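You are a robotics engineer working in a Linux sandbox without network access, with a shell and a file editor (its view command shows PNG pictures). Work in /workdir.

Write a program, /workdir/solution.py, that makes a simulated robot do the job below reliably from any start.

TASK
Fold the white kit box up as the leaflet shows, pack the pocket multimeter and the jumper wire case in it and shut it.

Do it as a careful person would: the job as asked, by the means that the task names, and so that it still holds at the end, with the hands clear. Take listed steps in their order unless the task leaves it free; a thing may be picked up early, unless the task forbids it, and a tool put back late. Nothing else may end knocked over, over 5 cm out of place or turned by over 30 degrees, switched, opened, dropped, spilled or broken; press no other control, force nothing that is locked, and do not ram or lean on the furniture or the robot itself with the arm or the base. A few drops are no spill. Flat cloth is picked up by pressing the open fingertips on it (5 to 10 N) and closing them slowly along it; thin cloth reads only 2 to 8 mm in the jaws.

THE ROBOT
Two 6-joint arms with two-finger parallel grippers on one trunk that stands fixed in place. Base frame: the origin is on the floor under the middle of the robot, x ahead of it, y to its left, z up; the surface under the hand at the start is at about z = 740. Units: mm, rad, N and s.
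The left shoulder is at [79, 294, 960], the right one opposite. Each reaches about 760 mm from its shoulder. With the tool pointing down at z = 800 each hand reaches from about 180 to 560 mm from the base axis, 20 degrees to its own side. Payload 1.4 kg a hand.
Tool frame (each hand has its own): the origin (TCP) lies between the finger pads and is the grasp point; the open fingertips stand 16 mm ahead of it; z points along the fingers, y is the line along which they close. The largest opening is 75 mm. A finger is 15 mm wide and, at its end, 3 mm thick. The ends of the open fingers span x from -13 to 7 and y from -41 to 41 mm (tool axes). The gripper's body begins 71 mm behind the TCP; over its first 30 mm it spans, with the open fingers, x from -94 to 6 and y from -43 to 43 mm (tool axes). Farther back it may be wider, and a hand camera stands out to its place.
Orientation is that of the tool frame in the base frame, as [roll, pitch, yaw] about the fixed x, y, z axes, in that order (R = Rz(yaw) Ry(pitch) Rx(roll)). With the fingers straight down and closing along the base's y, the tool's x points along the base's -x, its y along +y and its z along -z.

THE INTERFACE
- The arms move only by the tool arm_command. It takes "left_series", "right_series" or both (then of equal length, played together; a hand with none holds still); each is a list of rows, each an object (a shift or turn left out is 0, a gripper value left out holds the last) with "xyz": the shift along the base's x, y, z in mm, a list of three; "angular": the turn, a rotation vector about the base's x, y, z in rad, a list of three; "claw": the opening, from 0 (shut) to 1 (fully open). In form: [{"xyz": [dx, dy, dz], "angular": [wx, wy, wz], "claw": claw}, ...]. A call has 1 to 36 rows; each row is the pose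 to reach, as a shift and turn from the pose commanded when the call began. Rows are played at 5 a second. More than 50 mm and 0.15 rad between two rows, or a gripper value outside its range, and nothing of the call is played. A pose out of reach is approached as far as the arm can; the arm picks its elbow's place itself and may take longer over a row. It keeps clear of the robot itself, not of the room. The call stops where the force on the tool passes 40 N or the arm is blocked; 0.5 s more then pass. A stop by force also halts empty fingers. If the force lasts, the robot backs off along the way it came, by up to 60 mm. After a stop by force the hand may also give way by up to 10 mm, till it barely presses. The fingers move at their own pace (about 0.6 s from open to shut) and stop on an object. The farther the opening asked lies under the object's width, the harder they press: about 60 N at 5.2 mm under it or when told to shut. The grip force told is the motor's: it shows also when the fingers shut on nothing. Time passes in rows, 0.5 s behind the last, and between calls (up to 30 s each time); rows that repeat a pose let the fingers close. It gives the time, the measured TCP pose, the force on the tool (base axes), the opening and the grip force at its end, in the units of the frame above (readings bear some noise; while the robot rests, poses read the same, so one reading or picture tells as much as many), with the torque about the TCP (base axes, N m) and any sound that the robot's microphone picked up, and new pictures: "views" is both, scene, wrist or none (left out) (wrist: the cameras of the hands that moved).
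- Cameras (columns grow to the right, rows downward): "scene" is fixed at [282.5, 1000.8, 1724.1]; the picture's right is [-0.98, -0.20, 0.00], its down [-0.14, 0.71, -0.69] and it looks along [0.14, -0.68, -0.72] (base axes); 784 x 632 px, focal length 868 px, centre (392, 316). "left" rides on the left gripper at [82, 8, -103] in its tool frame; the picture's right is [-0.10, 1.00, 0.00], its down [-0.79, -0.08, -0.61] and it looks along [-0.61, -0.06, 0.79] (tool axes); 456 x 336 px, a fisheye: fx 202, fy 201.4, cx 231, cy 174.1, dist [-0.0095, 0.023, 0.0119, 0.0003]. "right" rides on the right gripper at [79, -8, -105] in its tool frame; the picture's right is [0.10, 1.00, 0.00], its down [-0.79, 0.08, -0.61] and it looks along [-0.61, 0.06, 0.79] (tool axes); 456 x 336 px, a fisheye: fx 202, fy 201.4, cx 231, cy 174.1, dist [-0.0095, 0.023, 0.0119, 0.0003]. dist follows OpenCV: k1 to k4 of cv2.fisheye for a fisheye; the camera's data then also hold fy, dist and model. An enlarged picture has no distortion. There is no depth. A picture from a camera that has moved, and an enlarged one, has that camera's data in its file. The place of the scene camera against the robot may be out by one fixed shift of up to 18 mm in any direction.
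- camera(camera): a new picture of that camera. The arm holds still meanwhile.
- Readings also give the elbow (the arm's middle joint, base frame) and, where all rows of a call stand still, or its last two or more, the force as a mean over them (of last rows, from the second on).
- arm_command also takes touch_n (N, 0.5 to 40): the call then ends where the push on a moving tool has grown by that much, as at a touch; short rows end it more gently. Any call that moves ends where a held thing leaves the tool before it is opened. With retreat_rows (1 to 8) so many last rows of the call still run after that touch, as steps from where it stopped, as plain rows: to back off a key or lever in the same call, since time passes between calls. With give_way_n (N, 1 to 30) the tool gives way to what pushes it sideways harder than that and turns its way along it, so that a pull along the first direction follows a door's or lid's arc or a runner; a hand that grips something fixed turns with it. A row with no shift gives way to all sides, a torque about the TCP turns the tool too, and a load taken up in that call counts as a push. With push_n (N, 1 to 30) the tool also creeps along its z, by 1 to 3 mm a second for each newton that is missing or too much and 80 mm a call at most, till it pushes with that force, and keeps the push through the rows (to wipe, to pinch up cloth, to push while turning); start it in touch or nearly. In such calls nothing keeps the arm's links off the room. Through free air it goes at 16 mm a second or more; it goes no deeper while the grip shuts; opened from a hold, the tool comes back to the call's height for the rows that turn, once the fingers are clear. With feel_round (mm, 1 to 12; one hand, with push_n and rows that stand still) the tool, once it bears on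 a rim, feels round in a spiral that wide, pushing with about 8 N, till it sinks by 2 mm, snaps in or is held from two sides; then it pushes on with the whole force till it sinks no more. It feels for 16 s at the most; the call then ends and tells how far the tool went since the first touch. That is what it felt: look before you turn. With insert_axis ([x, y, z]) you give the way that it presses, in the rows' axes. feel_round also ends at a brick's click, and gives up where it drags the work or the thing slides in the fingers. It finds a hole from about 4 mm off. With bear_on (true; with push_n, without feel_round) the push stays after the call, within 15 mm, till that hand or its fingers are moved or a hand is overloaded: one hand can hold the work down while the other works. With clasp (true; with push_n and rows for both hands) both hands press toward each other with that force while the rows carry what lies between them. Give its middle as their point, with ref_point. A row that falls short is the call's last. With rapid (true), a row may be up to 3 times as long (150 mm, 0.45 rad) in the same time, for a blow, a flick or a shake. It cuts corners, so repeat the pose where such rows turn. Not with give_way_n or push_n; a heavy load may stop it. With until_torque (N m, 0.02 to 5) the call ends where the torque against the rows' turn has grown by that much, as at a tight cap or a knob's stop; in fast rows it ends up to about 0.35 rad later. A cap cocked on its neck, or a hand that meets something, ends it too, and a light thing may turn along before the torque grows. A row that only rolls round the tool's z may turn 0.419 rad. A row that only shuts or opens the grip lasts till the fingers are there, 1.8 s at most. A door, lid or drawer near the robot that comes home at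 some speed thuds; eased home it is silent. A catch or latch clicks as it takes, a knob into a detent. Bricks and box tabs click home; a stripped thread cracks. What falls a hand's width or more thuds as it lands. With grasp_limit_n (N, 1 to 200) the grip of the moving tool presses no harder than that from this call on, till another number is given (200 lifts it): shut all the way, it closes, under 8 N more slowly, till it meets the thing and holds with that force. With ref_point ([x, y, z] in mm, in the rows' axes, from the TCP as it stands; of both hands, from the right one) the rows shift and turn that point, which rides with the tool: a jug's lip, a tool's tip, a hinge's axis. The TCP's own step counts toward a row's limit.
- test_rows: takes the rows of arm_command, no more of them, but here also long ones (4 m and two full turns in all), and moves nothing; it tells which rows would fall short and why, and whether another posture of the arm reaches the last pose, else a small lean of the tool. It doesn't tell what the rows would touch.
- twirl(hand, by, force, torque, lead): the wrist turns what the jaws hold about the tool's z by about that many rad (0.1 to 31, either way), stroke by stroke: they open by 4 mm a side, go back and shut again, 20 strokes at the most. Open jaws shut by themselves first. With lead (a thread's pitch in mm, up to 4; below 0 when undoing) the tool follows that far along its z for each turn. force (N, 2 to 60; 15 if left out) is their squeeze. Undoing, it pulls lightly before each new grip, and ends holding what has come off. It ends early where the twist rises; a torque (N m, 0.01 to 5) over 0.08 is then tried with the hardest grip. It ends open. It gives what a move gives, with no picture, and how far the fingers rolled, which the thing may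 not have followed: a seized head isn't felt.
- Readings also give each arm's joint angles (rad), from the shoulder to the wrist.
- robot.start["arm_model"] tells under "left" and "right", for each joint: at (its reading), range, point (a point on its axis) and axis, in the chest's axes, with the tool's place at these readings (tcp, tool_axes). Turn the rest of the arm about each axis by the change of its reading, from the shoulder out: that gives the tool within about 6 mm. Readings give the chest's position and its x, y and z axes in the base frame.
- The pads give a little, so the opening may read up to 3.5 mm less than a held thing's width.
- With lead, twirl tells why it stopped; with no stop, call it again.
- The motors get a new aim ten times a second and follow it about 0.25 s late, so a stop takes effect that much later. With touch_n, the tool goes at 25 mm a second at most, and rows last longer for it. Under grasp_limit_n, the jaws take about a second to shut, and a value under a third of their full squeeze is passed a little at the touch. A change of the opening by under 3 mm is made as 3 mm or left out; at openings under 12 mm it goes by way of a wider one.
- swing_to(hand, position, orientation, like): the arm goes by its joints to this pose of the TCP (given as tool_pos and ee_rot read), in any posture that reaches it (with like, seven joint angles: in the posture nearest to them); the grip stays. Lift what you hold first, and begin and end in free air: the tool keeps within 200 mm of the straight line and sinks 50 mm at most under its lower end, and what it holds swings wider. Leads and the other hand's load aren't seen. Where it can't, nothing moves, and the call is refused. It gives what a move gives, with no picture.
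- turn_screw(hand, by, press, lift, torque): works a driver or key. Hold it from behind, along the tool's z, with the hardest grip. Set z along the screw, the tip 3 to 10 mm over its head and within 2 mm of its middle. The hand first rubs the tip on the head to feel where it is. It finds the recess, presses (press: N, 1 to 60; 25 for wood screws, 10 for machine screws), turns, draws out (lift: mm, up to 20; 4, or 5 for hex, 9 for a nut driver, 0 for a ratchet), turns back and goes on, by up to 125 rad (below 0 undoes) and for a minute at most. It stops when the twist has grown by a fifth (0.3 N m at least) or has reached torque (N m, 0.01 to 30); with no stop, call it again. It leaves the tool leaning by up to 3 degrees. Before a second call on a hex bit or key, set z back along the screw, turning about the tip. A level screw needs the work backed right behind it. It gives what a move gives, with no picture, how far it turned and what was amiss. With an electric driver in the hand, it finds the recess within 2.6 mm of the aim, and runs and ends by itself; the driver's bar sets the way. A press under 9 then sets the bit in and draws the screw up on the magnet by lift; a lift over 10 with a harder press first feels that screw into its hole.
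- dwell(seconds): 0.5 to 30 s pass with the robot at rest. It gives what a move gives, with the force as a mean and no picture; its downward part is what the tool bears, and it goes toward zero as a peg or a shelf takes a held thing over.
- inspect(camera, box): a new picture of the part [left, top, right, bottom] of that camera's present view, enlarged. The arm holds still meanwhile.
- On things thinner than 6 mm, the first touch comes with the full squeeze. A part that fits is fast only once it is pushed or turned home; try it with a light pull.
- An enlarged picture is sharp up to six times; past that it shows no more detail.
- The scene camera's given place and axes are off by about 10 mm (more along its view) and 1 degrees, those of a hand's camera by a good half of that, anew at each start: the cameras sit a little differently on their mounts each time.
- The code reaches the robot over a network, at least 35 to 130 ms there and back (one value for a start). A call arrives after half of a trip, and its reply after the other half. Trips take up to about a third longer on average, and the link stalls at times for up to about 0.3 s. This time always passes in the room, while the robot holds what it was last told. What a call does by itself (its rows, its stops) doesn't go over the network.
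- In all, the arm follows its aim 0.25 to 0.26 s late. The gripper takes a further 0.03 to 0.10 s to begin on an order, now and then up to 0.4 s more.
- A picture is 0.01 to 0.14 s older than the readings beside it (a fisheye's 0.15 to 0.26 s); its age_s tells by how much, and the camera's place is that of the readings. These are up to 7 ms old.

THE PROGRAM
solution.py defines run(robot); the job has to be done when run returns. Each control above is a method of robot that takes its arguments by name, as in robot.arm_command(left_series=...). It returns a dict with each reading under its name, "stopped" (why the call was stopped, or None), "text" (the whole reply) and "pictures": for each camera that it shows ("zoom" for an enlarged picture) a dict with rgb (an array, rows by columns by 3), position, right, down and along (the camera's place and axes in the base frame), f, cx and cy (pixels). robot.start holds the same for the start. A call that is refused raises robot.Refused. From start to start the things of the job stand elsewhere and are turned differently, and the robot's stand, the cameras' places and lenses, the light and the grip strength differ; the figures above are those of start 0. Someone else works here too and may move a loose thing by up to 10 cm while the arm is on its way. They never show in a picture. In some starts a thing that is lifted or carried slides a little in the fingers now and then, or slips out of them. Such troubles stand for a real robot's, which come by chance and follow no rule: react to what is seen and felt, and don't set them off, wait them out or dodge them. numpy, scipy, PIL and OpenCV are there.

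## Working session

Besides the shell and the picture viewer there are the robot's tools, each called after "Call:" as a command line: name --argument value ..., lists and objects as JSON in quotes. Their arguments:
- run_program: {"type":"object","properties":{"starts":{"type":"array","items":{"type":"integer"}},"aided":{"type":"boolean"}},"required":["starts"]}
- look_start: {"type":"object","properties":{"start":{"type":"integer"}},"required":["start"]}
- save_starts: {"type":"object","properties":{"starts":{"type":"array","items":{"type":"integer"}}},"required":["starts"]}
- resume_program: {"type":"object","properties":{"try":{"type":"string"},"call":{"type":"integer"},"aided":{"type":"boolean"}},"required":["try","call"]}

Start 0 reads:
time_s: 0.0
left_tool_pos: [347.2, 187.0, 951.4]
left_ee_rot: [-3.14, -0.005, -3.14]
left_contact_force: [0.0, 0.4, -0.2]
left_moment: [0.02, 0.03, 0.04]
left_gripper_width: 75.0
left_gripper_force: 0.1
left_joint angles: [0.326, 0.305, 0.0, 1.585, 1.255, 1.567, 0.33]
left_elbow: [153.9, 267.9, 1212.0]
right_tool_pos: [318.2, -100.1, 951.4]
right_ee_rot: [3.136, 0.0, 3.141]
right_contact_force: [0.6, -0.5, 0.3]
right_moment: [0.01, -0.01, 0.0]
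right_gripper_width: 75.0
right_gripper_force: 0.0
right_joint angles: [0.583, 0.349, 0.0, 1.527, 1.264, 1.566, 0.583]
right_elbow: [151.9, -238.9, 1208.0]
chest position: [-0.1, 0.0, 960.1]
chest axes: [[1.0, 0.0, 0.0], [0.0, 1.0, 0.0], [0.0, 0.0, 1.0]]
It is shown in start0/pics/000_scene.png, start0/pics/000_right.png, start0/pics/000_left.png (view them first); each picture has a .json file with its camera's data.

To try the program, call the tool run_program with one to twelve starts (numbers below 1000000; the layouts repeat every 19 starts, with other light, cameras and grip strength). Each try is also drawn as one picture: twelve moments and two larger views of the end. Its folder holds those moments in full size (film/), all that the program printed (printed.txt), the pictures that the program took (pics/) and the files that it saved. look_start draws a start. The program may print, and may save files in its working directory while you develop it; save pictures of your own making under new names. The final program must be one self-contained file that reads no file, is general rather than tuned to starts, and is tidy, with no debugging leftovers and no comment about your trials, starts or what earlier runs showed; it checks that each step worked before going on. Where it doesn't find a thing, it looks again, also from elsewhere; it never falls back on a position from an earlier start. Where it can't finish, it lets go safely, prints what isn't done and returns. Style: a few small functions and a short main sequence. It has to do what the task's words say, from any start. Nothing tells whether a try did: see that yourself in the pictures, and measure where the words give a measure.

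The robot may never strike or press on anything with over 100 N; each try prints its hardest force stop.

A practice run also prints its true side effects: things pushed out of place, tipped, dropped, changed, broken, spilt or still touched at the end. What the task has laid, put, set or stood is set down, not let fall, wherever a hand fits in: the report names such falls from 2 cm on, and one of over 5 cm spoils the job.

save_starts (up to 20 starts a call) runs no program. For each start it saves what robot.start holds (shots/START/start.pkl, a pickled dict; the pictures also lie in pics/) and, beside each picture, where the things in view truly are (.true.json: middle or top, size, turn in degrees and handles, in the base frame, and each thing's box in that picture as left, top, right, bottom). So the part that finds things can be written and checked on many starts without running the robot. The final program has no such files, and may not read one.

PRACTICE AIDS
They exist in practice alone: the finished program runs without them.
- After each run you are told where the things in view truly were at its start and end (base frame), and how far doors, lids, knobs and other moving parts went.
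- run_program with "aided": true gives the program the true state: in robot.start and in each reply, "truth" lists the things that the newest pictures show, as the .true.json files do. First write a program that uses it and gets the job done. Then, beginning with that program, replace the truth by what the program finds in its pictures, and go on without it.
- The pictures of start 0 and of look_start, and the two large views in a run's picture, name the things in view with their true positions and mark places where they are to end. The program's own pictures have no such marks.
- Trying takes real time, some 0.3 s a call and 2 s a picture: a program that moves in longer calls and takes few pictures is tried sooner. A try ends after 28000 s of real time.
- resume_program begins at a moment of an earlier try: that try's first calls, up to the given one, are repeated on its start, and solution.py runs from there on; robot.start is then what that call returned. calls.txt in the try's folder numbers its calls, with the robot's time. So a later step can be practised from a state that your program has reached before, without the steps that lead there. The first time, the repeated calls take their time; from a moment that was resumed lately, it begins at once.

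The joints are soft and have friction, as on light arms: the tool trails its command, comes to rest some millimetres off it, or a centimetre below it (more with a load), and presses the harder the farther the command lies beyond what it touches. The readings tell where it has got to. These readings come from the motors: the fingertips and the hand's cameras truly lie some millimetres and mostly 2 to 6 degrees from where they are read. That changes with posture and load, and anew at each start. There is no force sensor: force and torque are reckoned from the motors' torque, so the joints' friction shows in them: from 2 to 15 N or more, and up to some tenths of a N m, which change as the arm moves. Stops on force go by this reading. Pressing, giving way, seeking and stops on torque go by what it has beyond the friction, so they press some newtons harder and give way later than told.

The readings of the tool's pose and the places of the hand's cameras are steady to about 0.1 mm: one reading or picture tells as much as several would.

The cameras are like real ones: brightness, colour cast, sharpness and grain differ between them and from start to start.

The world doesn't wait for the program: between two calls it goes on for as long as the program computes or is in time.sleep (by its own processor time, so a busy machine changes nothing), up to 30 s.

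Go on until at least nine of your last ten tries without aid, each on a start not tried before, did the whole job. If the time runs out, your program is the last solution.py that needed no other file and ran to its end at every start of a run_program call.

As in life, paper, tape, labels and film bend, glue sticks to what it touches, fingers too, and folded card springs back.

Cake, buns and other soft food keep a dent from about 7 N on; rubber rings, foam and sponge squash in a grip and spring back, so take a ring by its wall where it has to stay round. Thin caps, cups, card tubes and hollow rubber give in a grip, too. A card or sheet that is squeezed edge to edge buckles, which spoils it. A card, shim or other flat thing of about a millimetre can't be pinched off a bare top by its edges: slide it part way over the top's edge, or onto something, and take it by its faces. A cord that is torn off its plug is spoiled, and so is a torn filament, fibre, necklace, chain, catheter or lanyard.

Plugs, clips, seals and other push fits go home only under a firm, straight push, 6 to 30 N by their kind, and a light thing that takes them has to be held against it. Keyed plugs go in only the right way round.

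```bash
cd /workdir; ls -laR . | head -50; cat start0/pics/*.json; nproc; free -g; python3 -c "import numpy, scipy, cv2, PIL; print(numpy.__version__, scipy.__version__, cv2.__version__)"; pip list 2>/dev/null
```

```text
.:
total 16
drwxr-xr-x  4 agent agent 4096 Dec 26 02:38 .
drwxr-xr-x 22 root  root  4096 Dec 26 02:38 ..
drwxr-xr-x  2 agent agent 4096 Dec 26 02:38 pics
drwxr-xr-x  3 agent agent 4096 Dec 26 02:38 start0

./pics:
total 8
drwxr-xr-x 2 agent agent 4096 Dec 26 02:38 .
drwxr-xr-x 4 agent agent 4096 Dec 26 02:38 ..

./start0:
total 12
drwxr-xr-x 3 agent agent 4096 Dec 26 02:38 .
drwxr-xr-x 4 agent agent 4096 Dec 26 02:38 ..
drwxr-xr-x 2 agent agent 4096 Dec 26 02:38 pics

./start0/pics:
total 1084
drwxr-xr-x 2 agent agent   4096 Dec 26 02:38 .
drwxr-xr-x 3 agent agent   4096 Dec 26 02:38 ..
-rw-r--r-- 1 agent agent    272 Jan  1  1970 000_left.json
-rw-r--r-- 1 agent agent 219784 Jan  1  1970 000_left.png
-rw-r--r-- 1 agent agent    271 Jan  1  1970 000_right.json
-rw-r--r-- 1 agent agent 224721 Jan  1  1970 000_right.png
-rw-r--r-- 1 agent agent    198 Jan  1  1970 000_scene.json
-rw-r--r-- 1 agent agent 641212 Jan  1  1970 000_scene.png
{"position": [265.7, 194.4, 1055.1], "right": [0.095, 0.9955, -0.0023], "down": [0.7892, -0.0739, 0.6097], "along": [0.6068, -0.0597, -0.7927], "f": 202.0, "cx": 231.0, "cy": 174.1, "fy": 201.4, "dist": [-0.0095, 0.023, 0.0119, 0.0003], "model": "fisheye", "age_s": 0.239}{"position": [238.2, -108.3, 1055.9], "right": [-0.097, 0.9953, 0.0045], "down": [0.7865, 0.0739, 0.6131], "along": [0.6098, 0.0631, -0.7899], "f": 202.0, "cx": 231.0, "cy": 174.1, "fy": 201.4, "dist": [-0.0095, 0.023, 0.0119, 0.0003], "model": "fisheye", "age_s": 0.224}{"position": [282.5, 1000.8, 1724.1], "right": [-0.9799, -0.1993, 0.0], "down": [-0.1443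, 0.7097, -0.6895], "along": [0.1374, -0.6757, -0.7242], "f": 868.2, "cx": 392.0, "cy": 316.0, "age_s": 0.096}2
               total        used        free      shared  buff/cache   available
Mem:               3           0           3           0           0           3
Swap:              0           0           0
2.3.5 1.16.1 4.12.0
```

View /workdir/start0/pics/000_scene.png

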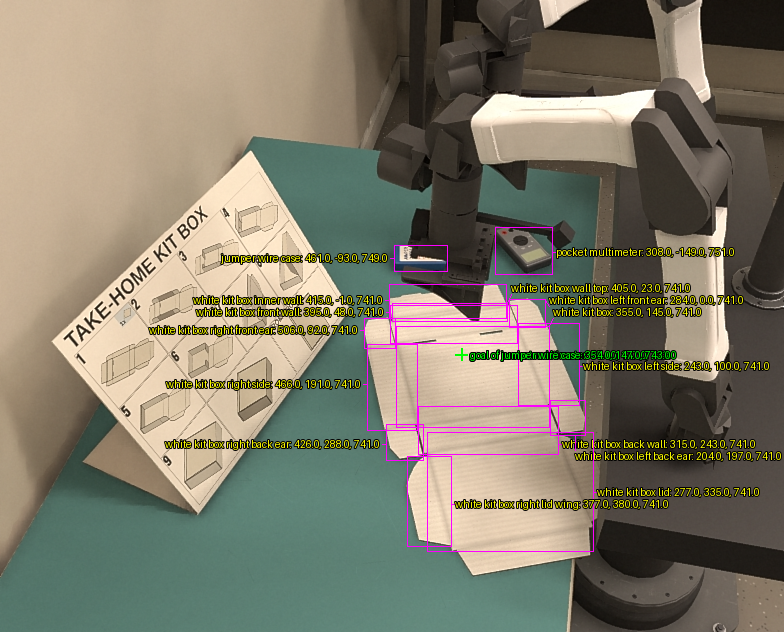

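View /workdir/start0/pics/000_left.png

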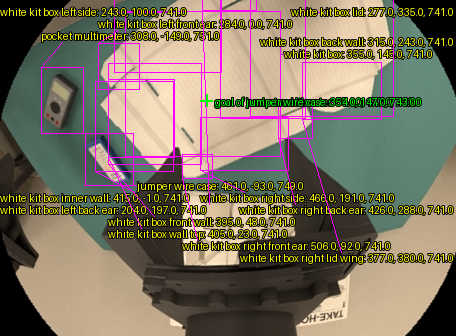

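View /workdir/start0/pics/000_right.png

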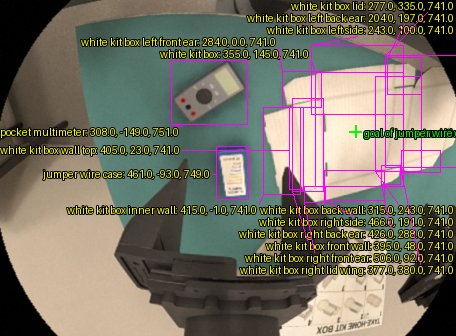

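Call:
save_starts --starts '[0,1,2,3,4,5,6,7,8,9,10,11,12,13,14,15,16,17,18]'

```text
shots/0: start.pkl, pics/000_scene.true.json, pics/000_right.true.json, pics/000_left.true.json
shots/1: start.pkl, pics/000_scene.true.json, pics/000_right.true.json, pics/000_left.true.json
shots/2: start.pkl, pics/000_scene.true.json, pics/000_right.true.json, pics/000_left.true.json
shots/3: start.pkl, pics/000_scene.true.json, pics/000_right.true.json, pics/000_left.true.json
shots/4: start.pkl, pics/000_scene.true.json, pics/000_right.true.json, pics/000_left.true.json
shots/5: start.pkl, pics/000_scene.true.json, pics/000_right.true.json, pics/000_left.true.json
shots/6: start.pkl, pics/000_scene.true.json, pics/000_right.true.json, pics/000_left.true.json
shots/7: start.pkl, pics/000_scene.true.json, pics/000_right.true.json, pics/000_left.true.json
shots/8: start.pkl, pics/000_scene.true.json, pics/000_right.true.json, pics/000_left.true.json
shots/9: start.pkl, pics/000_scene.true.json, pics/000_right.true.json, pics/000_left.true.json
shots/10: start.pkl, pics/000_scene.true.json, pics/000_right.true.json, pics/000_left.true.json
shots/11: start.pkl, pics/000_scene.true.json, pics/000_right.true.json, pics/000_left.true.json
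shots/12: start.pkl, pics/000_scene.true.json, pics/000_right.true.json, pics/000_left.true.json
shots/13: start.pkl, pics/000_scene.true.json, pics/000_right.true.json, pics/000_left.true.json
shots/14: start.pkl, pics/000_scene.true.json, pics/000_right.true.json, pics/000_left.true.json
shots/15: start.pkl, pics/000_scene.true.json, pics/000_right.true.json, pics/000_left.true.json
shots/16: start.pkl, pics/000_scene.true.json, pics/000_right.true.json, pics/000_left.true.json
shots/17: start.pkl, pics/000_scene.true.json, pics/000_right.true.json, pics/000_left.true.json
shots/18: start.pkl, pics/000_scene.true.json, pics/000_right.true.json, pics/000_left.true.json
```

```bash
cd /workdir; cat > solution.py <<'EOF'
import numpy as np
from PIL import Image
def run(robot):
    print(robot.start.keys())
    print(robot.start['text'])
    print(robot.start['arm_model'])
    for i,b in enumerate([[40,140,360,520],[40,280,200,420],[130,220,290,360],[190,160,350,300],[100,370,260,510],[180,280,340,420]]):
        r=robot.inspect(camera='scene',box=b)
        print(r['pictures']['zoom']['rgb'].shape)
    r=robot.inspect(camera='scene',box=[340,260,620,590])
    print(r)
EOF
```

```text
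(no output)
```

Call:
run_program --starts '[0]' --aided true

```text
start 0: the program ran to its end; ended at 0 s after 7 calls; force stops 0; side effects: none; picture: runs/002_start0/film.png
truly, at the start (base frame, mm): white kit box middle [355.0, 145.0, 741.0], turned 22.0 degrees; pocket multimeter middle [308.0, -149.0, 751.0], turned 38.0 degrees; white kit box inside top [354.0, 147.0, 743.0], turned 22.0 degrees; jumper wire case middle [461.0, -93.0, 749.0], turned -78.0 degrees; white kit box back wall middle [315.0, 243.0, 741.0], turned to -0.0 degrees (shut 90.0, open 0.0); white kit box left front ear middle [284.0, 0.0, 741.0], turned to -0.0 degrees (shut 90.0, open 0.0); white kit box right side middle [466.0, 191.0, 741.0], turned to 0.0 degrees (shut 90.0, open 0.0); white kit box right back ear middle [426.0, 288.0, 741.0], turned to 0.0 degrees (shut 90.0, open 0.0); white kit box left side middle [243.0, 100.0, 741.0], turned to 0.0 degrees (shut 90.0, open 0.0); white kit box inner wall middle [415.0, -1.0, 741.0], turned to 0.0 degrees (shut 90.0, open 0.0); white kit box left back ear middle [204.0, 197.0, 741.0], turned to 0.0 degrees (shut 90.0, open 0.0); white kit box front wall middle [395.0, 48.0, 741.0], turned to -0.0 degrees (shut 90.0, open 0.0); white kit box wall top middle [405.0, 23.0, 741.0], turned to -0.0 degrees (shut 90.0, open 0.0); white kit box lid middle [277.0, 335.0, 741.0], turned to -0.0 degrees (shut 90.0, open 0.0); white kit box right front ear middle [506.0, 92.0, 741.0], turned to -0.0 degrees (shut 90.0, open 0.0); white kit box right lid wing middle [377.0, 380.0, 741.0], turned to 0.0 degrees (shut 90.0, open 0.0)
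truly, at the end (base frame, mm): white kit box middle [355.0, 145.0, 741.0], turned 22.0 degrees; pocket multimeter middle [308.0, -149.0, 751.0], turned 38.0 degrees; white kit box inside top [354.0, 147.0, 743.0], turned 22.0 degrees; jumper wire case middle [461.0, -93.0, 749.0], turned -78.0 degrees; white kit box back wall middle [315.0, 243.0, 741.0], turned to -0.0 degrees (shut 90.0, open 0.0); white kit box left front ear middle [284.0, 0.0, 741.0], turned to -0.0 degrees (shut 90.0, open 0.0); white kit box right side middle [466.0, 191.0, 741.0], turned to 0.0 degrees (shut 90.0, open 0.0); white kit box right back ear middle [426.0, 288.0, 741.0], turned to 0.0 degrees (shut 90.0, open 0.0); white kit box left side middle [243.0, 100.0, 741.0], turned to 0.0 degrees (shut 90.0, open 0.0); white kit box inner wall middle [415.0, -1.0, 741.0], turned to 0.0 degrees (shut 90.0, open 0.0); white kit box left back ear middle [204.0, 197.0, 741.0], turned to 0.0 degrees (shut 90.0, open 0.0); white kit box front wall middle [395.0, 48.0, 741.0], turned to -0.0 degrees (shut 90.0, open 0.0); white kit box wall top middle [405.0, 23.0, 741.0], turned to -0.0 degrees (shut 90.0, open 0.0); white kit box lid middle [277.0, 335.0, 741.0], turned to -0.0 degrees (shut 90.0, open 0.0); white kit box right front ear middle [506.0, 92.0, 741.0], turned to -0.0 degrees (shut 90.0, open 0.0); white kit box right lid wing middle [377.0, 380.0, 741.0], turned to 0.0 degrees (shut 90.0, open 0.0)
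truly, parts that move: white kit box back wall turns from 90 (shut) to 0 (open) degrees: -0 at the start, -0 to -0 on the way, -0 at the end; white kit box left front ear turns from 90 (shut) to 0 (open) degrees: -0 at the start, -0 to -0 on the way, -0 at the end; white kit box right side turns from 90 (shut) to 0 (open) degrees: 0 at the start, 0 to 0 on the way, 0 at the end; white kit box right back ear turns from 90 (shut) to 0 (open) degrees: 0 at the start, 0 to 0 on the way, 0 at the end; white kit box left side turns from 90 (shut) to 0 (open) degrees: 0 at the start, 0 to 0 on the way, 0 at the end; white kit box inner wall turns from 90 (shut) to 0 (open) degrees: 0 at the start, 0 to 0 on the way, 0 at the end; white kit box left back ear turns from 90 (shut) to 0 (open) degrees: 0 at the start, 0 to 0 on the way, 0 at the end; white kit box front wall turns from 90 (shut) to 0 (open) degrees: -0 at the start, -0 to -0 on the way, -0 at the end
r', 'centre': [204.0, 197.0, 741.0], 'handles': [[205.0, 219.0, 741.0]], 'moves': 'turns', 'axis': [0.92, 0.38, 0.0], 'pivot': [213.0, 172.0, 741.0], 'now': 0.0, 'shut_open': [90.0, 0.0]}, {'name': 'white kit box front wall', 'centre': [395.0, 48.0, 741.0], 'moves': 'turns', 'axis': [-0.92, -0.38, 0.0], 'pivot': [386.0, 70.0, 741.0], 'now': -0.0, 'shut_open': [90.0, 0.0]}, {'name': 'white kit box wall top', 'centre': [405.0, 23.0, 741.0], 'moves': 'turns', 'axis': [-0.92, -0.38, 0.0], 'pivot': [404.0, 27.0, 741.0], 'now': -0.0, 'shut_open': [90.0, 0.0]}, {'name': 'white kit box lid', 'centre': [277.0, 335.0, 741.0], 'moves': 'turns', 'axis': [0.92, 0.38, 0.0], 'pivot': [306.0, 264.0, 741.0], 'now': -0.0, 'shut_open': [90.0, 0.0]}, {'name': 'white kit box right front ear', 'centre': [506.0, 92.0, 741.0], 'handles': [[511.0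, 69.0, 741.0]], 'moves': 'turns', 'axis': [-0.92, -0.38, 0.0], 'pivot': [496.0, 119.0, 741.0], 'now': -0.0, 'shut_open': [90.0, 0.0]}, {'name': 'white kit box right lid wing', 'centre': [377.0, 380.0, 741.0], 'handles': [[385.0, 395.0, 741.0]], 'moves': 'turns', 'axis': [0.38, -0.92, 0.0], 'pivot': [362.0, 370.0, 741.0], 'now': 0.0, 'shut_open': [90.0, 0.0]}], 'pictures': {'zoom': {'position': array([ 282.5, 1000.8, 1724.1]), 'right': array([-0.9799, -0.1993,  0.    ]), 'down': array([-0.1443,  0.7097, -0.6895]), 'along': array([ 0.1374, -0.6757, -0.7242]), 'f': 1662.7, 'cx': 223.5, 'cy': 107.2, 'age_s': 0.083, 'rgb': array([[[242, 220, 192],
        [241, 218, 190],
        [242, 219, 191],
        ...,
        [156, 143, 123],
        [158, 144, 125],
        [158, 145, 125]],

       [[238, 215, 187],
        [239, 216, 188],
        [240, 217, 189],
        ...,
        [156, 144, 123],
        [157, 145, 124],
        [157, 144, 124]],

       [[240, 216, 188],
        [239, 217, 188],
        [240, 217, 189],
        ...,
        [156, 144, 123],
        [157, 145, 123],
        [158, 145, 123]],

       ...,

       [[ 88, 120, 109],
        [ 89, 121, 110],
        [ 88, 122, 110],
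        ...,
        [100,  92,  83],
        [100,  92,  84],
        [100,  91,  83]],

       [[ 88, 123, 111],
        [ 88, 121, 110],
        [ 87, 121, 110],
        ...,
        [ 99,  90,  81],
        [ 98,  90,  82],
        [ 99,  90,  82]],

       [[ 90, 124, 112],
        [ 87, 121, 110],
        [ 87, 120, 111],
        ...,
        [ 98,  90,  81],
        [ 99,  91,  83],
        [101,  92,  85]]], shape=(632, 784, 3), dtype=uint8)}}}
```

```bash
cd /workdir; ls -R runs/002_start0; head -c 5000 runs/002_start0/printed.txt; echo; python3 -c "
import json
for t in json.load(open('shots/0/pics/000_scene.true.json')): print(t)
" || cat shots/0/pics/000_scene.true.json
```

```text
runs/002_start0:
calls.txt
film
film.png
pics
printed.txt
solution.py

runs/002_start0/film:
00_0s.png
01_0s.png
02_0s.png
03_0s.png
04_0s.png
05_0s.png
06_0s.png
07_0s.png
08_0s.png
09_0s.png
10_0s.png
11_0s.png

runs/002_start0/pics:
000_left.json
000_left.png
000_right.json
000_right.png
000_scene.json
000_scene.png
001_zoom.json
001_zoom.png
002_zoom.json
002_zoom.png
003_zoom.json
003_zoom.png
004_zoom.json
004_zoom.png
005_zoom.json
005_zoom.png
006_zoom.json
006_zoom.png
007_zoom.json
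007_zoom.png
dict_keys(['stopped', 'text', 'time_s', 'left_tool_pos', 'left_ee_rot', 'left_contact_force', 'left_moment', 'left_gripper_width', 'left_gripper_force', 'left_joint angles', 'left_elbow', 'right_tool_pos', 'right_ee_rot', 'right_contact_force', 'right_moment', 'right_gripper_width', 'right_gripper_force', 'right_joint angles', 'right_elbow', 'chest position', 'chest axes', 'truth', 'pictures', 'arm_model'])
time_s: 0.0
left_tool_pos: [347.2, 187.0, 951.4]
left_ee_rot: [-3.14, -0.005, -3.14]
left_contact_force: [0.0, 0.4, -0.2]
left_moment: [0.02, 0.03, 0.04]
left_gripper_width: 75.0
left_gripper_force: 0.1
left_joint angles: [0.326, 0.305, 0.0, 1.585, 1.255, 1.567, 0.33]
left_elbow: [153.9, 267.9, 1212.0]
right_tool_pos: [318.2, -100.1, 951.4]
right_ee_rot: [3.136, 0.0, 3.141]
right_contact_force: [0.6, -0.5, 0.3]
right_moment: [0.01, -0.01, 0.0]
right_gripper_width: 75.0
right_gripper_force: 0.0
right_joint angles: [0.583, 0.349, 0.0, 1.527, 1.264, 1.566, 0.583]
right_elbow: [151.9, -238.9, 1208.0]
chest position: [-0.1, 0.0, 960.1]
chest axes: [[1.0, 0.0, 0.0], [0.0, 1.0, 0.0], [0.0, 0.0, 1.0]]
{'left': {'at': [0.32725, 0.30596, 0.0, 1.58528, 1.25437, 1.56783, 0.32969], 'range': [[-2.58309, 3.01942], [-1.53589, 2.05949], [0.0, 0.0], [0.03491, 3.05433], [-1.53589, 1.53589], [0.03491, 3.10669], [-2.05949, 2.05949]], 'point': [[60.0, 300.0, -40.9], [78.9, 293.5, 0.0], [78.9, 293.5, 0.0], [154.2, 268.0, 251.7], [392.3, 187.2, 231.5], [429.5, 174.6, 157.4], [391.9, 187.3, 122.2]], 'axis': [[0.0, 0.0, -1.0], [0.3214, 0.947, 0.0], [0.0, 0.0, 0.0], [0.3214, 0.947, 0.0], [0.3214, 0.947, 0.0], [0.947, -0.3214, -0.004], [0.0047, 0.0014, 1.0]], 'slides': [False, False, False, False, False, False, False], 'tcp': [347.3, 187.0, -8.6], 'tool_axes': [[-1.0, -0.0026, 0.0047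], [-0.0026, 1.0, -0.0014], [-0.0047, -0.0014, -1.0]]}, 'right': {'at': [0.58242, 0.34819, 0.0, 1.52751, 1.26344, 1.56626, 0.58294], 'range': [[-2.58309, 3.01942], [-1.53589, 2.05949], [0.0, 0.0], [0.03491, 3.05433], [-1.53589, 1.53589], [0.03491, 3.10669], [-2.05949, 2.05949]], 'point': [[60.0, -300.0, -40.9], [76.7, -289.0, 0.0], [76.7, -289.0, 0.0], [151.9, -239.4, 248.2], [362.1, -101.0, 231.8], [395.3, -79.2, 157.9], [362.3, -100.7, 122.5]], 'axis': [[0.0, 0.0, 1.0], [-0.5501, 0.8351, 0.0], [0.0, 0.0, 0.0], [-0.5501, 0.8351, 0.0], [-0.5501, 0.8351, 0.0], [-0.8351, -0.5501, -0.0023], [-0.0006, 0.0051, -1.0]], 'slides': [False, False, False, False, False, False, False], 'tcp': [318.2, -100.0, -8.5], 'tool_axes': [[-1.0, 0.0005, 0.0006], [0.0006, 1.0, 0.0051], [-0.0006, 0.0051, -1.0]]}}
(632, 784, 3)
(632, 784, 3)
(632, 784, 3)
(632, 784, 3)
(632, 784, 3)
(632, 784, 3)
{'stopped': None, 'text': '1.92 times; it has an f, cx and cy of its own', '1.92 times; it has an f, cx and cy of its own': '', 'truth': [{'name': 'white kit box', 'centre': [355.0, 145.0, 741.0], 'size': [193.0, 163.0, 3.0], 'yaw': 22.0, 'tilt': 0, 'foot_top_z': [740.0, 743.0]}, {'name': 'pocket multimeter', 'centre': [308.0, -149.0, 751.0], 'size': [54.0, 108.0, 23.0], 'yaw': 38.0, 'tilt': 0, 'foot_top_z': [740.0, 763.0]}, {'name': 'white kit box inside', 'top': [354.0, 147.0, 743.0], 'size': [166.0, 126.0], 'yaw': 22.0}, {'name': 'jumper wire case', 'centre': [461.0, -93.0, 749.0], 'size': [50.0, 115.0, 18.0], 'yaw': -78.0, 'tilt': 0, 'foot_top_z': [740.0, 758.0]}, {'name': 'white kit box back wall', 'centre': [315.0, 243.0, 741.0], 'moves': 'turns', 'axis': [0.92, 0.38, 0.0], 'pivot': [324.0, 221.0, 741.0], 'now': -0.0, 'shut_open': [90.0, 0.0]}, {'name': 'white kit box left front ear', 'centre': [284.0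, 0.0, 741.0], 'handles': [[302.0, -17.0, 741.0]], 'moves': 'turns', 'axis': [-0.92, -0.38, 0.0], 'pivot': [273.0, 27.0, 741.0], 'now': -0.0, 'shut_open': [90.0, 0.0]}, {'name': 'white kit box right side', 'centre': [466.0, 191.0, 741.0], 'moves': 'turns', 'axis': [0.38, -0.92, 0.0], 'pivot': [444.0, 182.0, 741.0], 'now': 0.0, 'shut_open': [90.0, 0.0]}, {'name': 'white kit box right back ear', 'centre': [426.0, 288.0, 741.0], 'handles': [[414.0, 305.0, 741.0]], 'moves': 'turns', 'axis': [0.92, 0.38, 0.0], 'pivot': [437.0, 264.0, 741.0], 'now': 0.0, 'shut_open': [90.0, 0.0]}, {'name': 'white kit box left side', 'centre': [243.0, 100.0, 741.0], 'moves': 'turns', 'axis': [-0.38, 0.92, 0.0], 'pivot': [265.0, 109.0, 741.0], 'now': 0.0, 'shut_open': [90.0, 0.0]}, {'name': 'white kit box inner wall', 'centre': [415.0, -1.0, 741.0], 'handles': [[421.0, -15.0, 741.0]], 'moves': 'turns', 'axis': [-0.92, -0.38, 0.0], 'pivot': [406.0, 20.0, 741.0], 'now': 0.0, 'shut_open': [90.0, 0.0]}, {'name': 'white kit box left back ear', 'centre': [204.0, 197.0, 741.0], 'handles': [[205.0, 219.0, 741.0]], 'moves': 'turns', 'axis': [0.92, 0.38, 0.0], 'pivot': [213.0, 172.0, 741.0], 'now': 0.0, 'shut_open': [90.0, 0.0]}, {'name': 'white kit box front wall', 'centre': [395.0, 48.0, 741.0], 'moves': 'turns', 'axis': [-0.92, -0.38, 0.0], 'pivot': [386.0, 70.0, 741.0], 'now': -0.0, 'shut_open': [90.0, 0.0]}, {'nam
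time_s
things
```

View /workdir/runs/002_start0/pics/001_zoom.png

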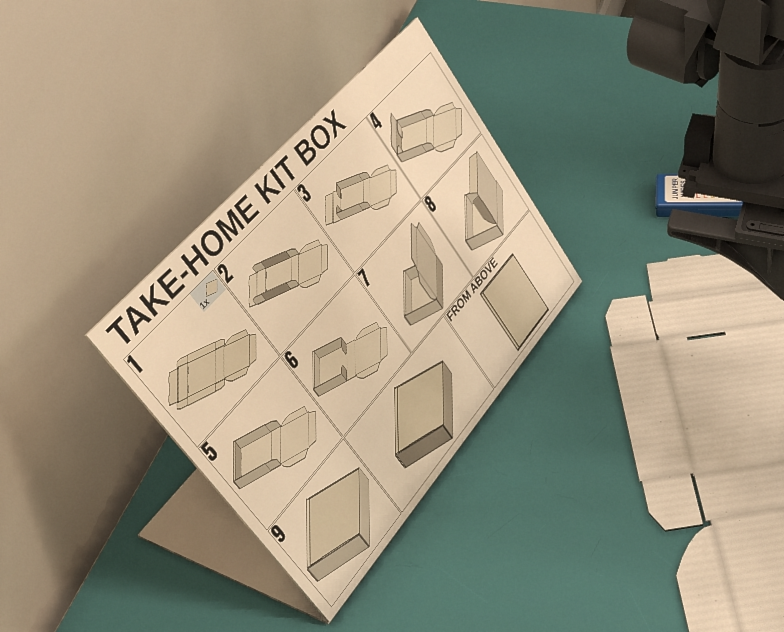

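View /workdir/runs/002_start0/pics/007_zoom.png

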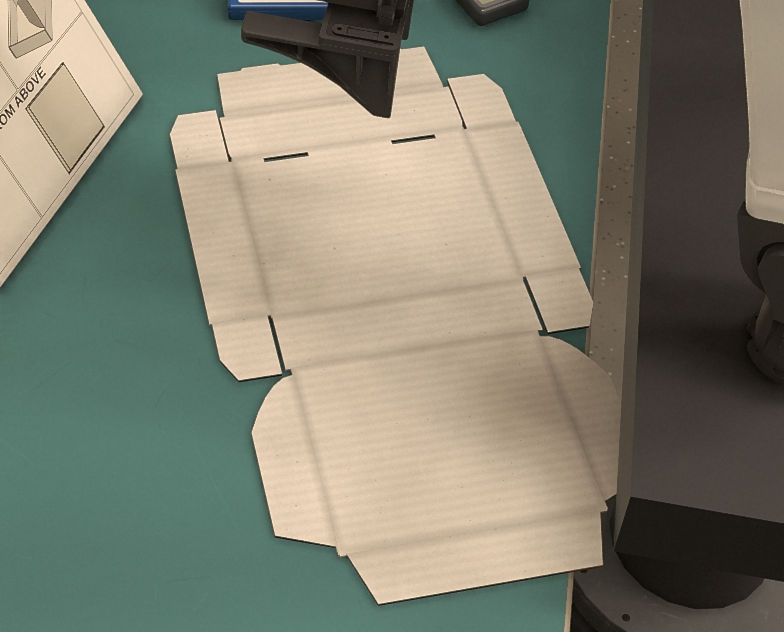

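```bash
cd /workdir; python3 -c "
import json
for t in json.load(open('shots/0/pics/000_scene.true.json'))['things']: print(t)
for s in range(19):
    d={}
    for c in ['scene','left','right']:
        for t in json.load(open(f'shots/{s}/pics/000_{c}.true.json'))['things']: d[t['name']]=t
    print(s,[(d[k]['centre'],d[k]['size'],d[k]['yaw']) for k in ['white kit box','pocket multimeter','jumper wire case'] if k in d], len(d))
"
python3 -c "
from PIL import Image
W=Image.new('RGB',(392*5,316*4))
for s in range(19):
    W.paste(Image.open(f'shots/{s}/pics/000_scene.png').resize((392,316),Image.LANCZOS),(s%5*392,s//5*316))
W.save('all_scene.png')"
```

```text
{'name': 'white kit box', 'centre': [355.0, 145.0, 741.0], 'size': [193.0, 163.0, 3.0], 'yaw': 22.0, 'tilt': 0, 'foot_top_z': [740.0, 743.0], 'box': [396, 326, 549, 427]}
{'name': 'pocket multimeter', 'centre': [308.0, -149.0, 751.0], 'size': [54.0, 108.0, 23.0], 'yaw': 38.0, 'tilt': 0, 'foot_top_z': [740.0, 763.0], 'box': [495, 227, 552, 274]}
{'name': 'white kit box inside', 'top': [354.0, 147.0, 743.0], 'size': [166.0, 126.0], 'yaw': 22.0}
{'name': 'jumper wire case', 'centre': [461.0, -93.0, 749.0], 'size': [50.0, 115.0, 18.0], 'yaw': -78.0, 'tilt': 0, 'foot_top_z': [740.0, 758.0], 'box': [394, 245, 447, 271]}
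{'name': 'white kit box back wall', 'centre': [315.0, 243.0, 741.0], 'moves': 'turns', 'axis': [0.92, 0.38, 0.0], 'pivot': [324.0, 221.0, 741.0], 'now': -0.0, 'shut_open': [90.0, 0.0], 'box': [418, 406, 558, 454]}
{'name': 'white kit box left front ear', 'centre': [284.0, 0.0, 741.0], 'handles': [[302.0, -17.0, 741.0]], 'moves': 'turns', 'axis': [-0.92, -0.38, 0.0], 'pivot': [273.0, 27.0, 741.0], 'now': -0.0, 'shut_open': [90.0, 0.0], 'box': [509, 299, 545, 327]}
{'name': 'white kit box right side', 'centre': [466.0, 191.0, 741.0], 'moves': 'turns', 'axis': [0.38, -0.92, 0.0], 'pivot': [444.0, 182.0, 741.0], 'now': 0.0, 'shut_open': [90.0, 0.0], 'box': [367, 344, 417, 430]}
{'name': 'white kit box right back ear', 'centre': [426.0, 288.0, 741.0], 'handles': [[414.0, 305.0, 741.0]], 'moves': 'turns', 'axis': [0.92, 0.38, 0.0], 'pivot': [437.0, 264.0, 741.0], 'now': 0.0, 'shut_open': [90.0, 0.0], 'box': [386, 424, 423, 460]}
{'name': 'white kit box left side', 'centre': [243.0, 100.0, 741.0], 'moves': 'turns', 'axis': [-0.38, 0.92, 0.0], 'pivot': [265.0, 109.0, 741.0], 'now': 0.0, 'shut_open': [90.0, 0.0], 'box': [518, 323, 579, 405]}
{'name': 'white kit box inner wall', 'centre': [415.0, -1.0, 741.0], 'handles': [[421.0, -15.0, 741.0]], 'moves': 'turns', 'axis': [-0.92, -0.38, 0.0], 'pivot': [406.0, 20.0, 741.0], 'now': 0.0, 'shut_open': [90.0, 0.0], 'box': [389, 284, 506, 318]}
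{'name': 'white kit box left back ear', 'centre': [204.0, 197.0, 741.0], 'handles': [[205.0, 219.0, 741.0]], 'moves': 'turns', 'axis': [0.92, 0.38, 0.0], 'pivot': [213.0, 172.0, 741.0], 'now': 0.0, 'shut_open': [90.0, 0.0], 'box': [550, 400, 585, 435]}
{'name': 'white kit box front wall', 'centre': [395.0, 48.0, 741.0], 'moves': 'turns', 'axis': [-0.92, -0.38, 0.0], 'pivot': [386.0, 70.0, 741.0], 'now': -0.0, 'shut_open': [90.0, 0.0], 'box': [390, 305, 517, 343]}
{'name': 'white kit box wall top', 'centre': [405.0, 23.0, 741.0], 'moves': 'turns', 'axis': [-0.92, -0.38, 0.0], 'pivot': [404.0, 27.0, 741.0], 'now': -0.0, 'shut_open': [90.0, 0.0], 'box': [392, 303, 507, 321]}
{'name': 'white kit box lid', 'centre': [277.0, 335.0, 741.0], 'moves': 'turns', 'axis': [0.92, 0.38, 0.0], 'pivot': [306.0, 264.0, 741.0], 'now': -0.0, 'shut_open': [90.0, 0.0], 'box': [427, 432, 593, 551]}
{'name': 'white kit box right front ear', 'centre': [506.0, 92.0, 741.0], 'handles': [[511.0, 69.0, 741.0]], 'moves': 'turns', 'axis': [-0.92, -0.38, 0.0], 'pivot': [496.0, 119.0, 741.0], 'now': -0.0, 'shut_open': [90.0, 0.0], 'box': [364, 318, 395, 348]}
{'name': 'white kit box right lid wing', 'centre': [377.0, 380.0, 741.0], 'handles': [[385.0, 395.0, 741.0]], 'moves': 'turns', 'axis': [0.38, -0.92, 0.0], 'pivot': [362.0, 370.0, 741.0], 'now': 0.0, 'shut_open': [90.0, 0.0], 'box': [407, 456, 451, 546]}
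0 [([355.0, 145.0, 741.0], [193.0, 163.0, 3.0], 22.0), ([308.0, -149.0, 751.0], [54.0, 108.0, 23.0], 38.0), ([461.0, -93.0, 749.0], [50.0, 115.0, 18.0], -78.0)] 16
1 [([266.0, 37.0, 741.0], [193.0, 163.0, 3.0], -2.0), ([323.0, -246.0, 751.0], [54.0, 108.0, 23.0], -104.0), ([484.0, -216.0, 749.0], [50.0, 115.0, 18.0], -145.0)] 16
2 [([298.0, 143.0, 741.0], [193.0, 163.0, 3.0], 2.0), ([252.0, -182.0, 751.0], [54.0, 108.0, 23.0], -140.0), ([410.0, -170.0, 749.0], [50.0, 115.0, 18.0], -52.0)] 16
3 [([498.0, 268.0, 741.0], [193.0, 163.0, 3.0], -15.0), ([415.0, -128.0, 751.0], [54.0, 108.0, 23.0], -148.0), ([549.0, -12.0, 749.0], [50.0, 115.0, 18.0], 157.0)] 16
4 [([493.0, 102.0, 741.0], [193.0, 163.0, 3.0], 22.0), ([454.0, -315.0, 751.0], [54.0, 108.0, 23.0], 154.0), ([720.0, -138.0, 749.0], [50.0, 115.0, 18.0], 144.0)] 11
5 [([305.0, 24.0, 741.0], [193.0, 163.0, 3.0], 3.0), ([419.0, -316.0, 751.0], [54.0, 108.0, 23.0], -54.0), ([489.0, -167.0, 749.0], [50.0, 115.0, 18.0], -86.0)] 16
6 [([284.0, 235.0, 741.0], [193.0, 163.0, 3.0], 7.0), ([552.0, -140.0, 751.0], [54.0, 108.0, 23.0], 7.0), ([320.0, -125.0, 749.0], [50.0, 115.0, 18.0], -85.0)] 16
7 [([277.0, 149.0, 741.0], [193.0, 163.0, 3.0], 8.0), ([248.0, -201.0, 751.0], [54.0, 108.0, 23.0], -151.0), ([556.0, -142.0, 749.0], [50.0, 115.0, 18.0], 11.0)] 16
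8 [([370.0, 169.0, 741.0], [193.0, 163.0, 3.0], -31.0), ([262.0, -174.0, 751.0], [54.0, 108.0, 23.0], -84.0), ([541.0, -139.0, 749.0], [50.0, 115.0, 18.0], 62.0)] 16
9 [([429.0, -24.0, 741.0], [193.0, 163.0, 3.0], -28.0), ([461.0, -344.0, 751.0], [54.0, 108.0, 23.0], -59.0), ([648.0, -174.0, 749.0], [50.0, 115.0, 18.0], 82.0)] 16
10 [([316.0, 71.0, 741.0], [193.0, 163.0, 3.0], 11.0), ([384.0, -183.0, 751.0], [54.0, 108.0, 23.0], -14.0), ([508.0, -180.0, 749.0], [50.0, 115.0, 18.0], -176.0)] 16
11 [([464.0, 100.0, 741.0], [193.0, 163.0, 3.0], 12.0), ([320.0, -214.0, 751.0], [54.0, 108.0, 23.0], 155.0), ([519.0, -261.0, 749.0], [50.0, 115.0, 18.0], -142.0)] 16
12 [([396.0, 5.0, 741.0], [193.0, 163.0, 3.0], -17.0), ([362.0, -304.0, 751.0], [54.0, 108.0, 23.0], 4.0), ([537.0, -260.0, 749.0], [50.0, 115.0, 18.0], -156.0)] 16
13 [([428.0, 15.0, 741.0], [193.0, 163.0, 3.0], -30.0), ([447.0, -311.0, 751.0], [54.0, 108.0, 23.0], 134.0), ([578.0, -216.0, 749.0], [50.0, 115.0, 18.0], 90.0)] 16
14 [([322.0, 163.0, 741.0], [193.0, 163.0, 3.0], 22.0), ([340.0, -173.0, 751.0], [54.0, 108.0, 23.0], 18.0), ([517.0, -74.0, 749.0], [50.0, 115.0, 18.0], -178.0)] 16
15 [([408.0, 105.0, 741.0], [193.0, 163.0, 3.0], 5.0), ([339.0, -268.0, 751.0], [54.0, 108.0, 23.0], -165.0), ([467.0, -211.0, 749.0], [50.0, 115.0, 18.0], 131.0)] 16
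16 [([308.0, -52.0, 741.0], [193.0, 163.0, 3.0], 7.0), ([347.0, -291.0, 751.0], [54.0, 108.0, 23.0], -169.0), ([559.0, -181.0, 749.0], [50.0, 115.0, 18.0], 60.0)] 16
17 [([331.0, 142.0, 741.0], [193.0, 163.0, 3.0], 9.0), ([457.0, -237.0, 751.0], [54.0, 108.0, 23.0], 149.0), ([509.0, -82.0, 749.0], [50.0, 115.0, 18.0], -50.0)] 16
18 [([392.0, 61.0, 741.0], [193.0, 163.0, 3.0], 28.0), ([352.0, -264.0, 751.0], [54.0, 108.0, 23.0], -126.0), ([526.0, -334.0, 749.0], [50.0, 115.0, 18.0], 82.0)] 16
```

View /workdir/all_scene.png

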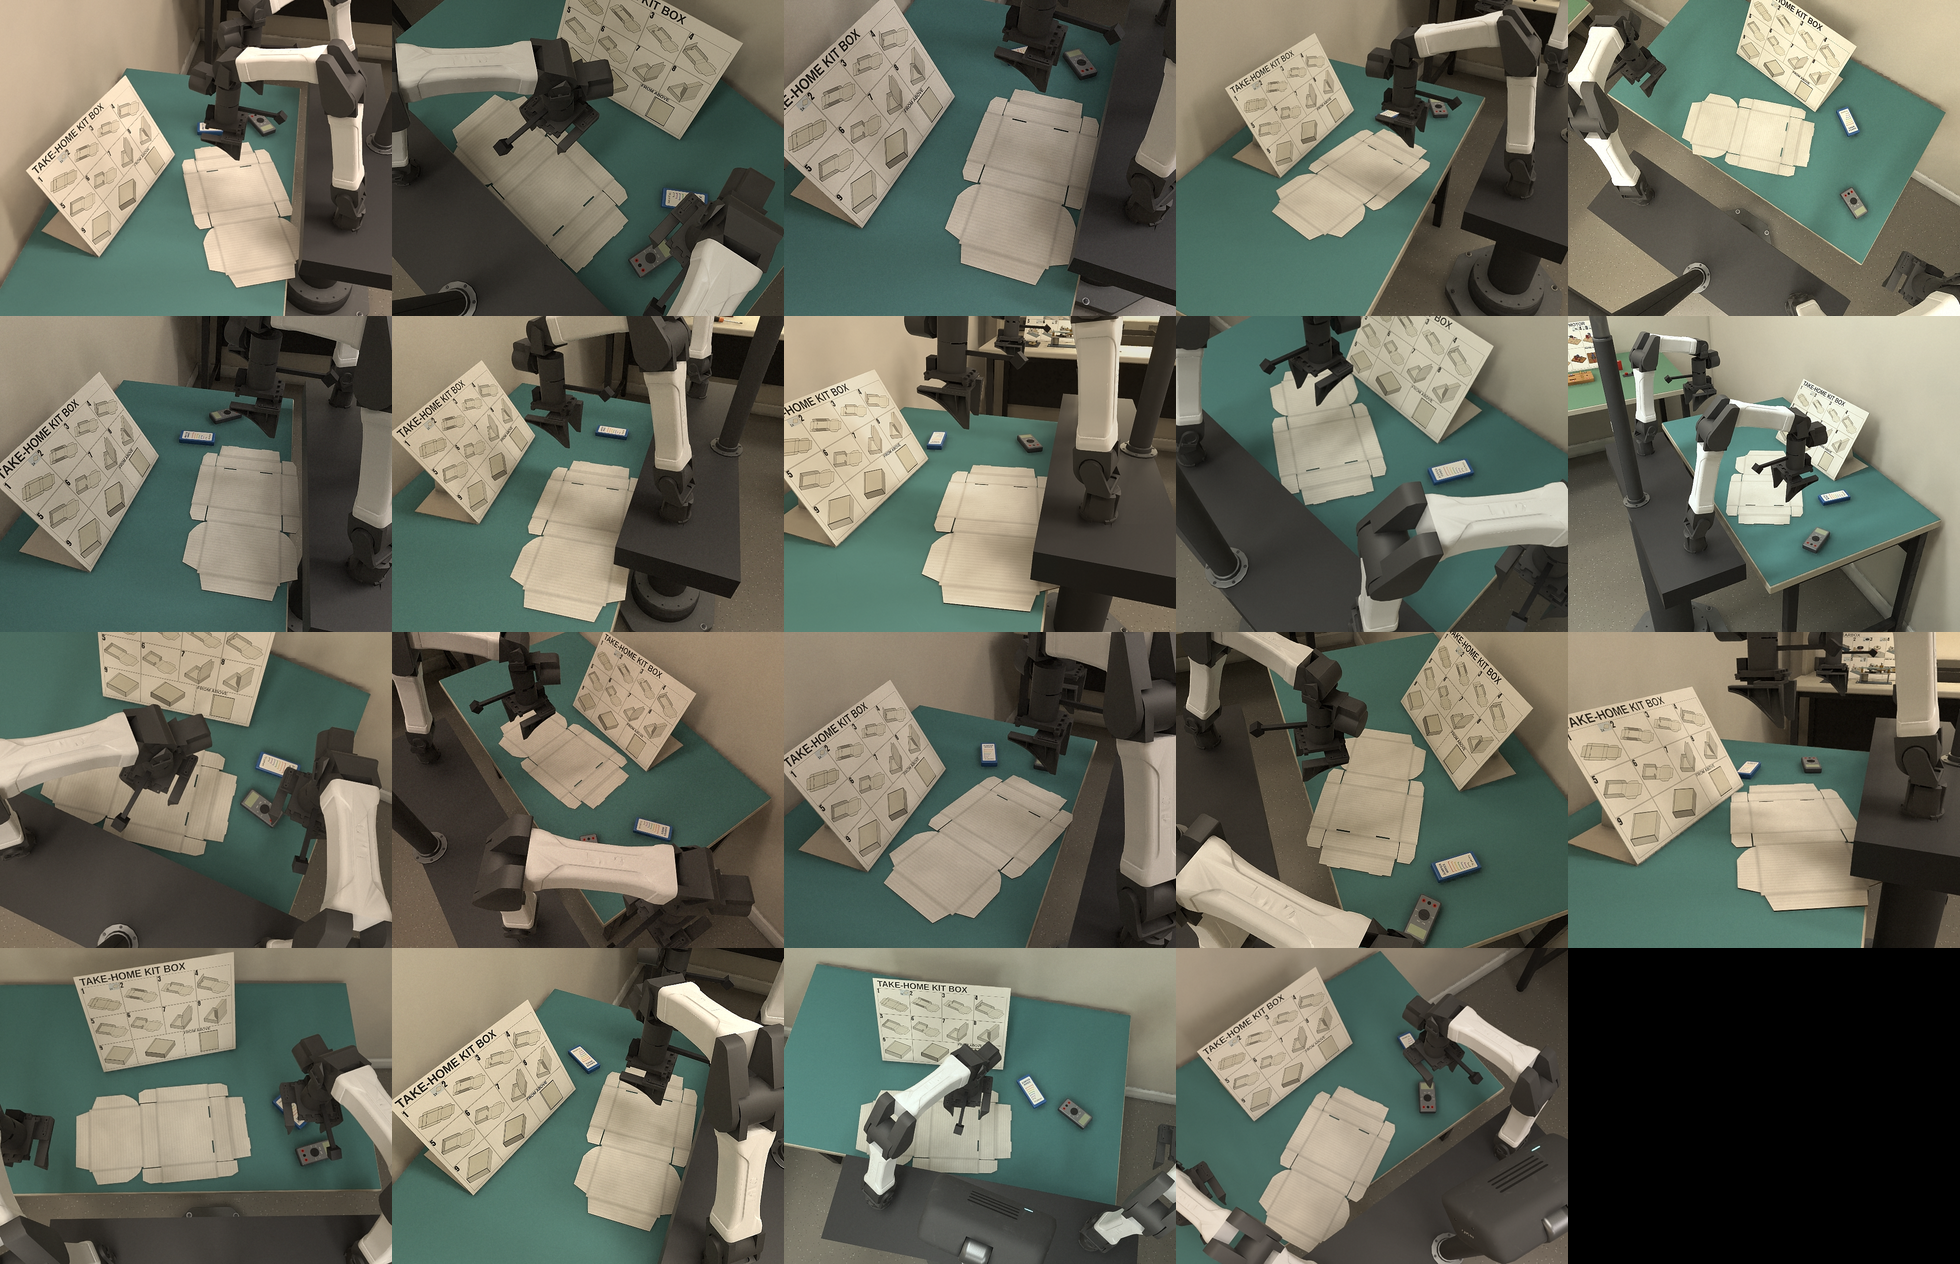

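```bash
cd /workdir; cat > solution.py <<'EOF'
import numpy as np
from PIL import Image
def run(robot):
    for i,b in enumerate([[140,0,480,250],[150,50,320,150],[300,35,470,135],[160,110,320,200],[310,90,480,180],[170,165,350,250],[140,255,510,480],[330,260,510,400],[330,350,510,480],[140,280,330,470]]):
        r=robot.inspect(camera='scene',box=b)
EOF
```

```text
(no output)
```

Call:
run_program --starts '[15]'

```text
start 15: the program ran to its end; ended at 1 s after 10 calls; force stops 0; side effects: none; picture: runs/003_start15/film.png
truly, at the start (base frame, mm): white kit box middle [408.0, 105.0, 741.0], turned 5.0 degrees; pocket multimeter middle [339.0, -268.0, 751.0], turned -165.0 degrees; white kit box inside top [408.0, 107.0, 743.0], turned 5.0 degrees; jumper wire case middle [467.0, -211.0, 749.0], turned 131.0 degrees; white kit box inner wall middle [421.0, -53.0, 741.0], turned to 0.0 degrees (shut 90.0, open 0.0); white kit box wall top middle [419.0, -26.0, 741.0], turned to -0.0 degrees (shut 90.0, open 0.0); white kit box left front ear middle [297.0, -12.0, 741.0], turned to -0.0 degrees (shut 90.0, open 0.0); white kit box lid flap middle [383.0, 405.0, 741.0], turned to 0.0 degrees (shut 90.0, open 0.0); white kit box front wall middle [417.0, 0.0, 741.0], turned to -0.0 degrees (shut 90.0, open 0.0); white kit box left lid wing middle [281.0, 304.0, 741.0], turned to 0.0 degrees (shut 90.0, open 0.0); white kit box lid middle [391.0, 310.0, 741.0], turned to 0.0 degrees (shut 90.0, open 0.0); white kit box right front ear middle [537.0, 8.0, 741.0], turned to -0.0 degrees (shut 90.0, open 0.0); white kit box left back ear middle [280.0, 200.0, 741.0], turned to 0.0 degrees (shut 90.0, open 0.0); white kit box left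 side middle [288.0, 95.0, 741.0], turned to 0.0 degrees (shut 90.0, open 0.0); white kit box right lid wing middle [501.0, 322.0, 741.0], turned to 0.0 degrees (shut 90.0, open 0.0); white kit box back wall middle [399.0, 210.0, 741.0], turned to -0.0 degrees (shut 90.0, open 0.0)
truly, at the end (base frame, mm): white kit box middle [408.0, 105.0, 741.0], turned 5.0 degrees; pocket multimeter middle [339.0, -268.0, 751.0], turned -165.0 degrees; white kit box inside top [408.0, 107.0, 743.0], turned 5.0 degrees; jumper wire case middle [467.0, -211.0, 749.0], turned 131.0 degrees; white kit box inner wall middle [421.0, -53.0, 741.0], turned to 0.0 degrees (shut 90.0, open 0.0); white kit box wall top middle [419.0, -26.0, 741.0], turned to -0.0 degrees (shut 90.0, open 0.0); white kit box left front ear middle [297.0, -12.0, 741.0], turned to -0.0 degrees (shut 90.0, open 0.0); white kit box lid flap middle [383.0, 405.0, 741.0], turned to 0.0 degrees (shut 90.0, open 0.0); white kit box front wall middle [417.0, 0.0, 741.0], turned to -0.0 degrees (shut 90.0, open 0.0); white kit box left lid wing middle [281.0, 304.0, 741.0], turned to 0.0 degrees (shut 90.0, open 0.0); white kit box lid middle [391.0, 310.0, 741.0], turned to 0.0 degrees (shut 90.0, open 0.0); white kit box right front ear middle [537.0, 8.0, 741.0], turned to -0.0 degrees (shut 90.0, open 0.0); white kit box left back ear middle [280.0, 200.0, 741.0], turned to 0.0 degrees (shut 90.0, open 0.0); white kit box left side middle [288.0, 95.0, 741.0], turned to 0.0 degrees (shut 90.0, open 0.0); white kit box right lid wing middle [501.0, 322.0, 741.0], turned to 0.0 degrees (shut 90.0, open 0.0); white kit box back wall middle [399.0, 210.0, 741.0], turned to -0.0 degrees (shut 90.0, open 0.0)
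truly, parts that move: white kit box inner wall turns from 90 (shut) to 0 (open) degrees: 0 at the start, 0 to 0 on the way, 0 at the end; white kit box wall top turns from 90 (shut) to 0 (open) degrees: -0 at the start, -0 to -0 on the way, -0 at the end; white kit box left front ear turns from 90 (shut) to 0 (open) degrees: -0 at the start, -0 to -0 on the way, -0 at the end; white kit box lid flap turns from 90 (shut) to 0 (open) degrees: 0 at the start, 0 to 0 on the way, 0 at the end; white kit box front wall turns from 90 (shut) to 0 (open) degrees: -0 at the start, -0 to -0 on the way, -0 at the end; white kit box left lid wing turns from 90 (shut) to 0 (open) degrees: 0 at the start, 0 to 0 on the way, 0 at the end; white kit box lid turns from 90 (shut) to 0 (open) degrees: 0 at the start, 0 to 0 on the way, 0 at the end; white kit box right front ear turns from 90 (shut) to 0 (open) degrees: -0 at the start, -0 to -0 on the way, -0 at the end
```

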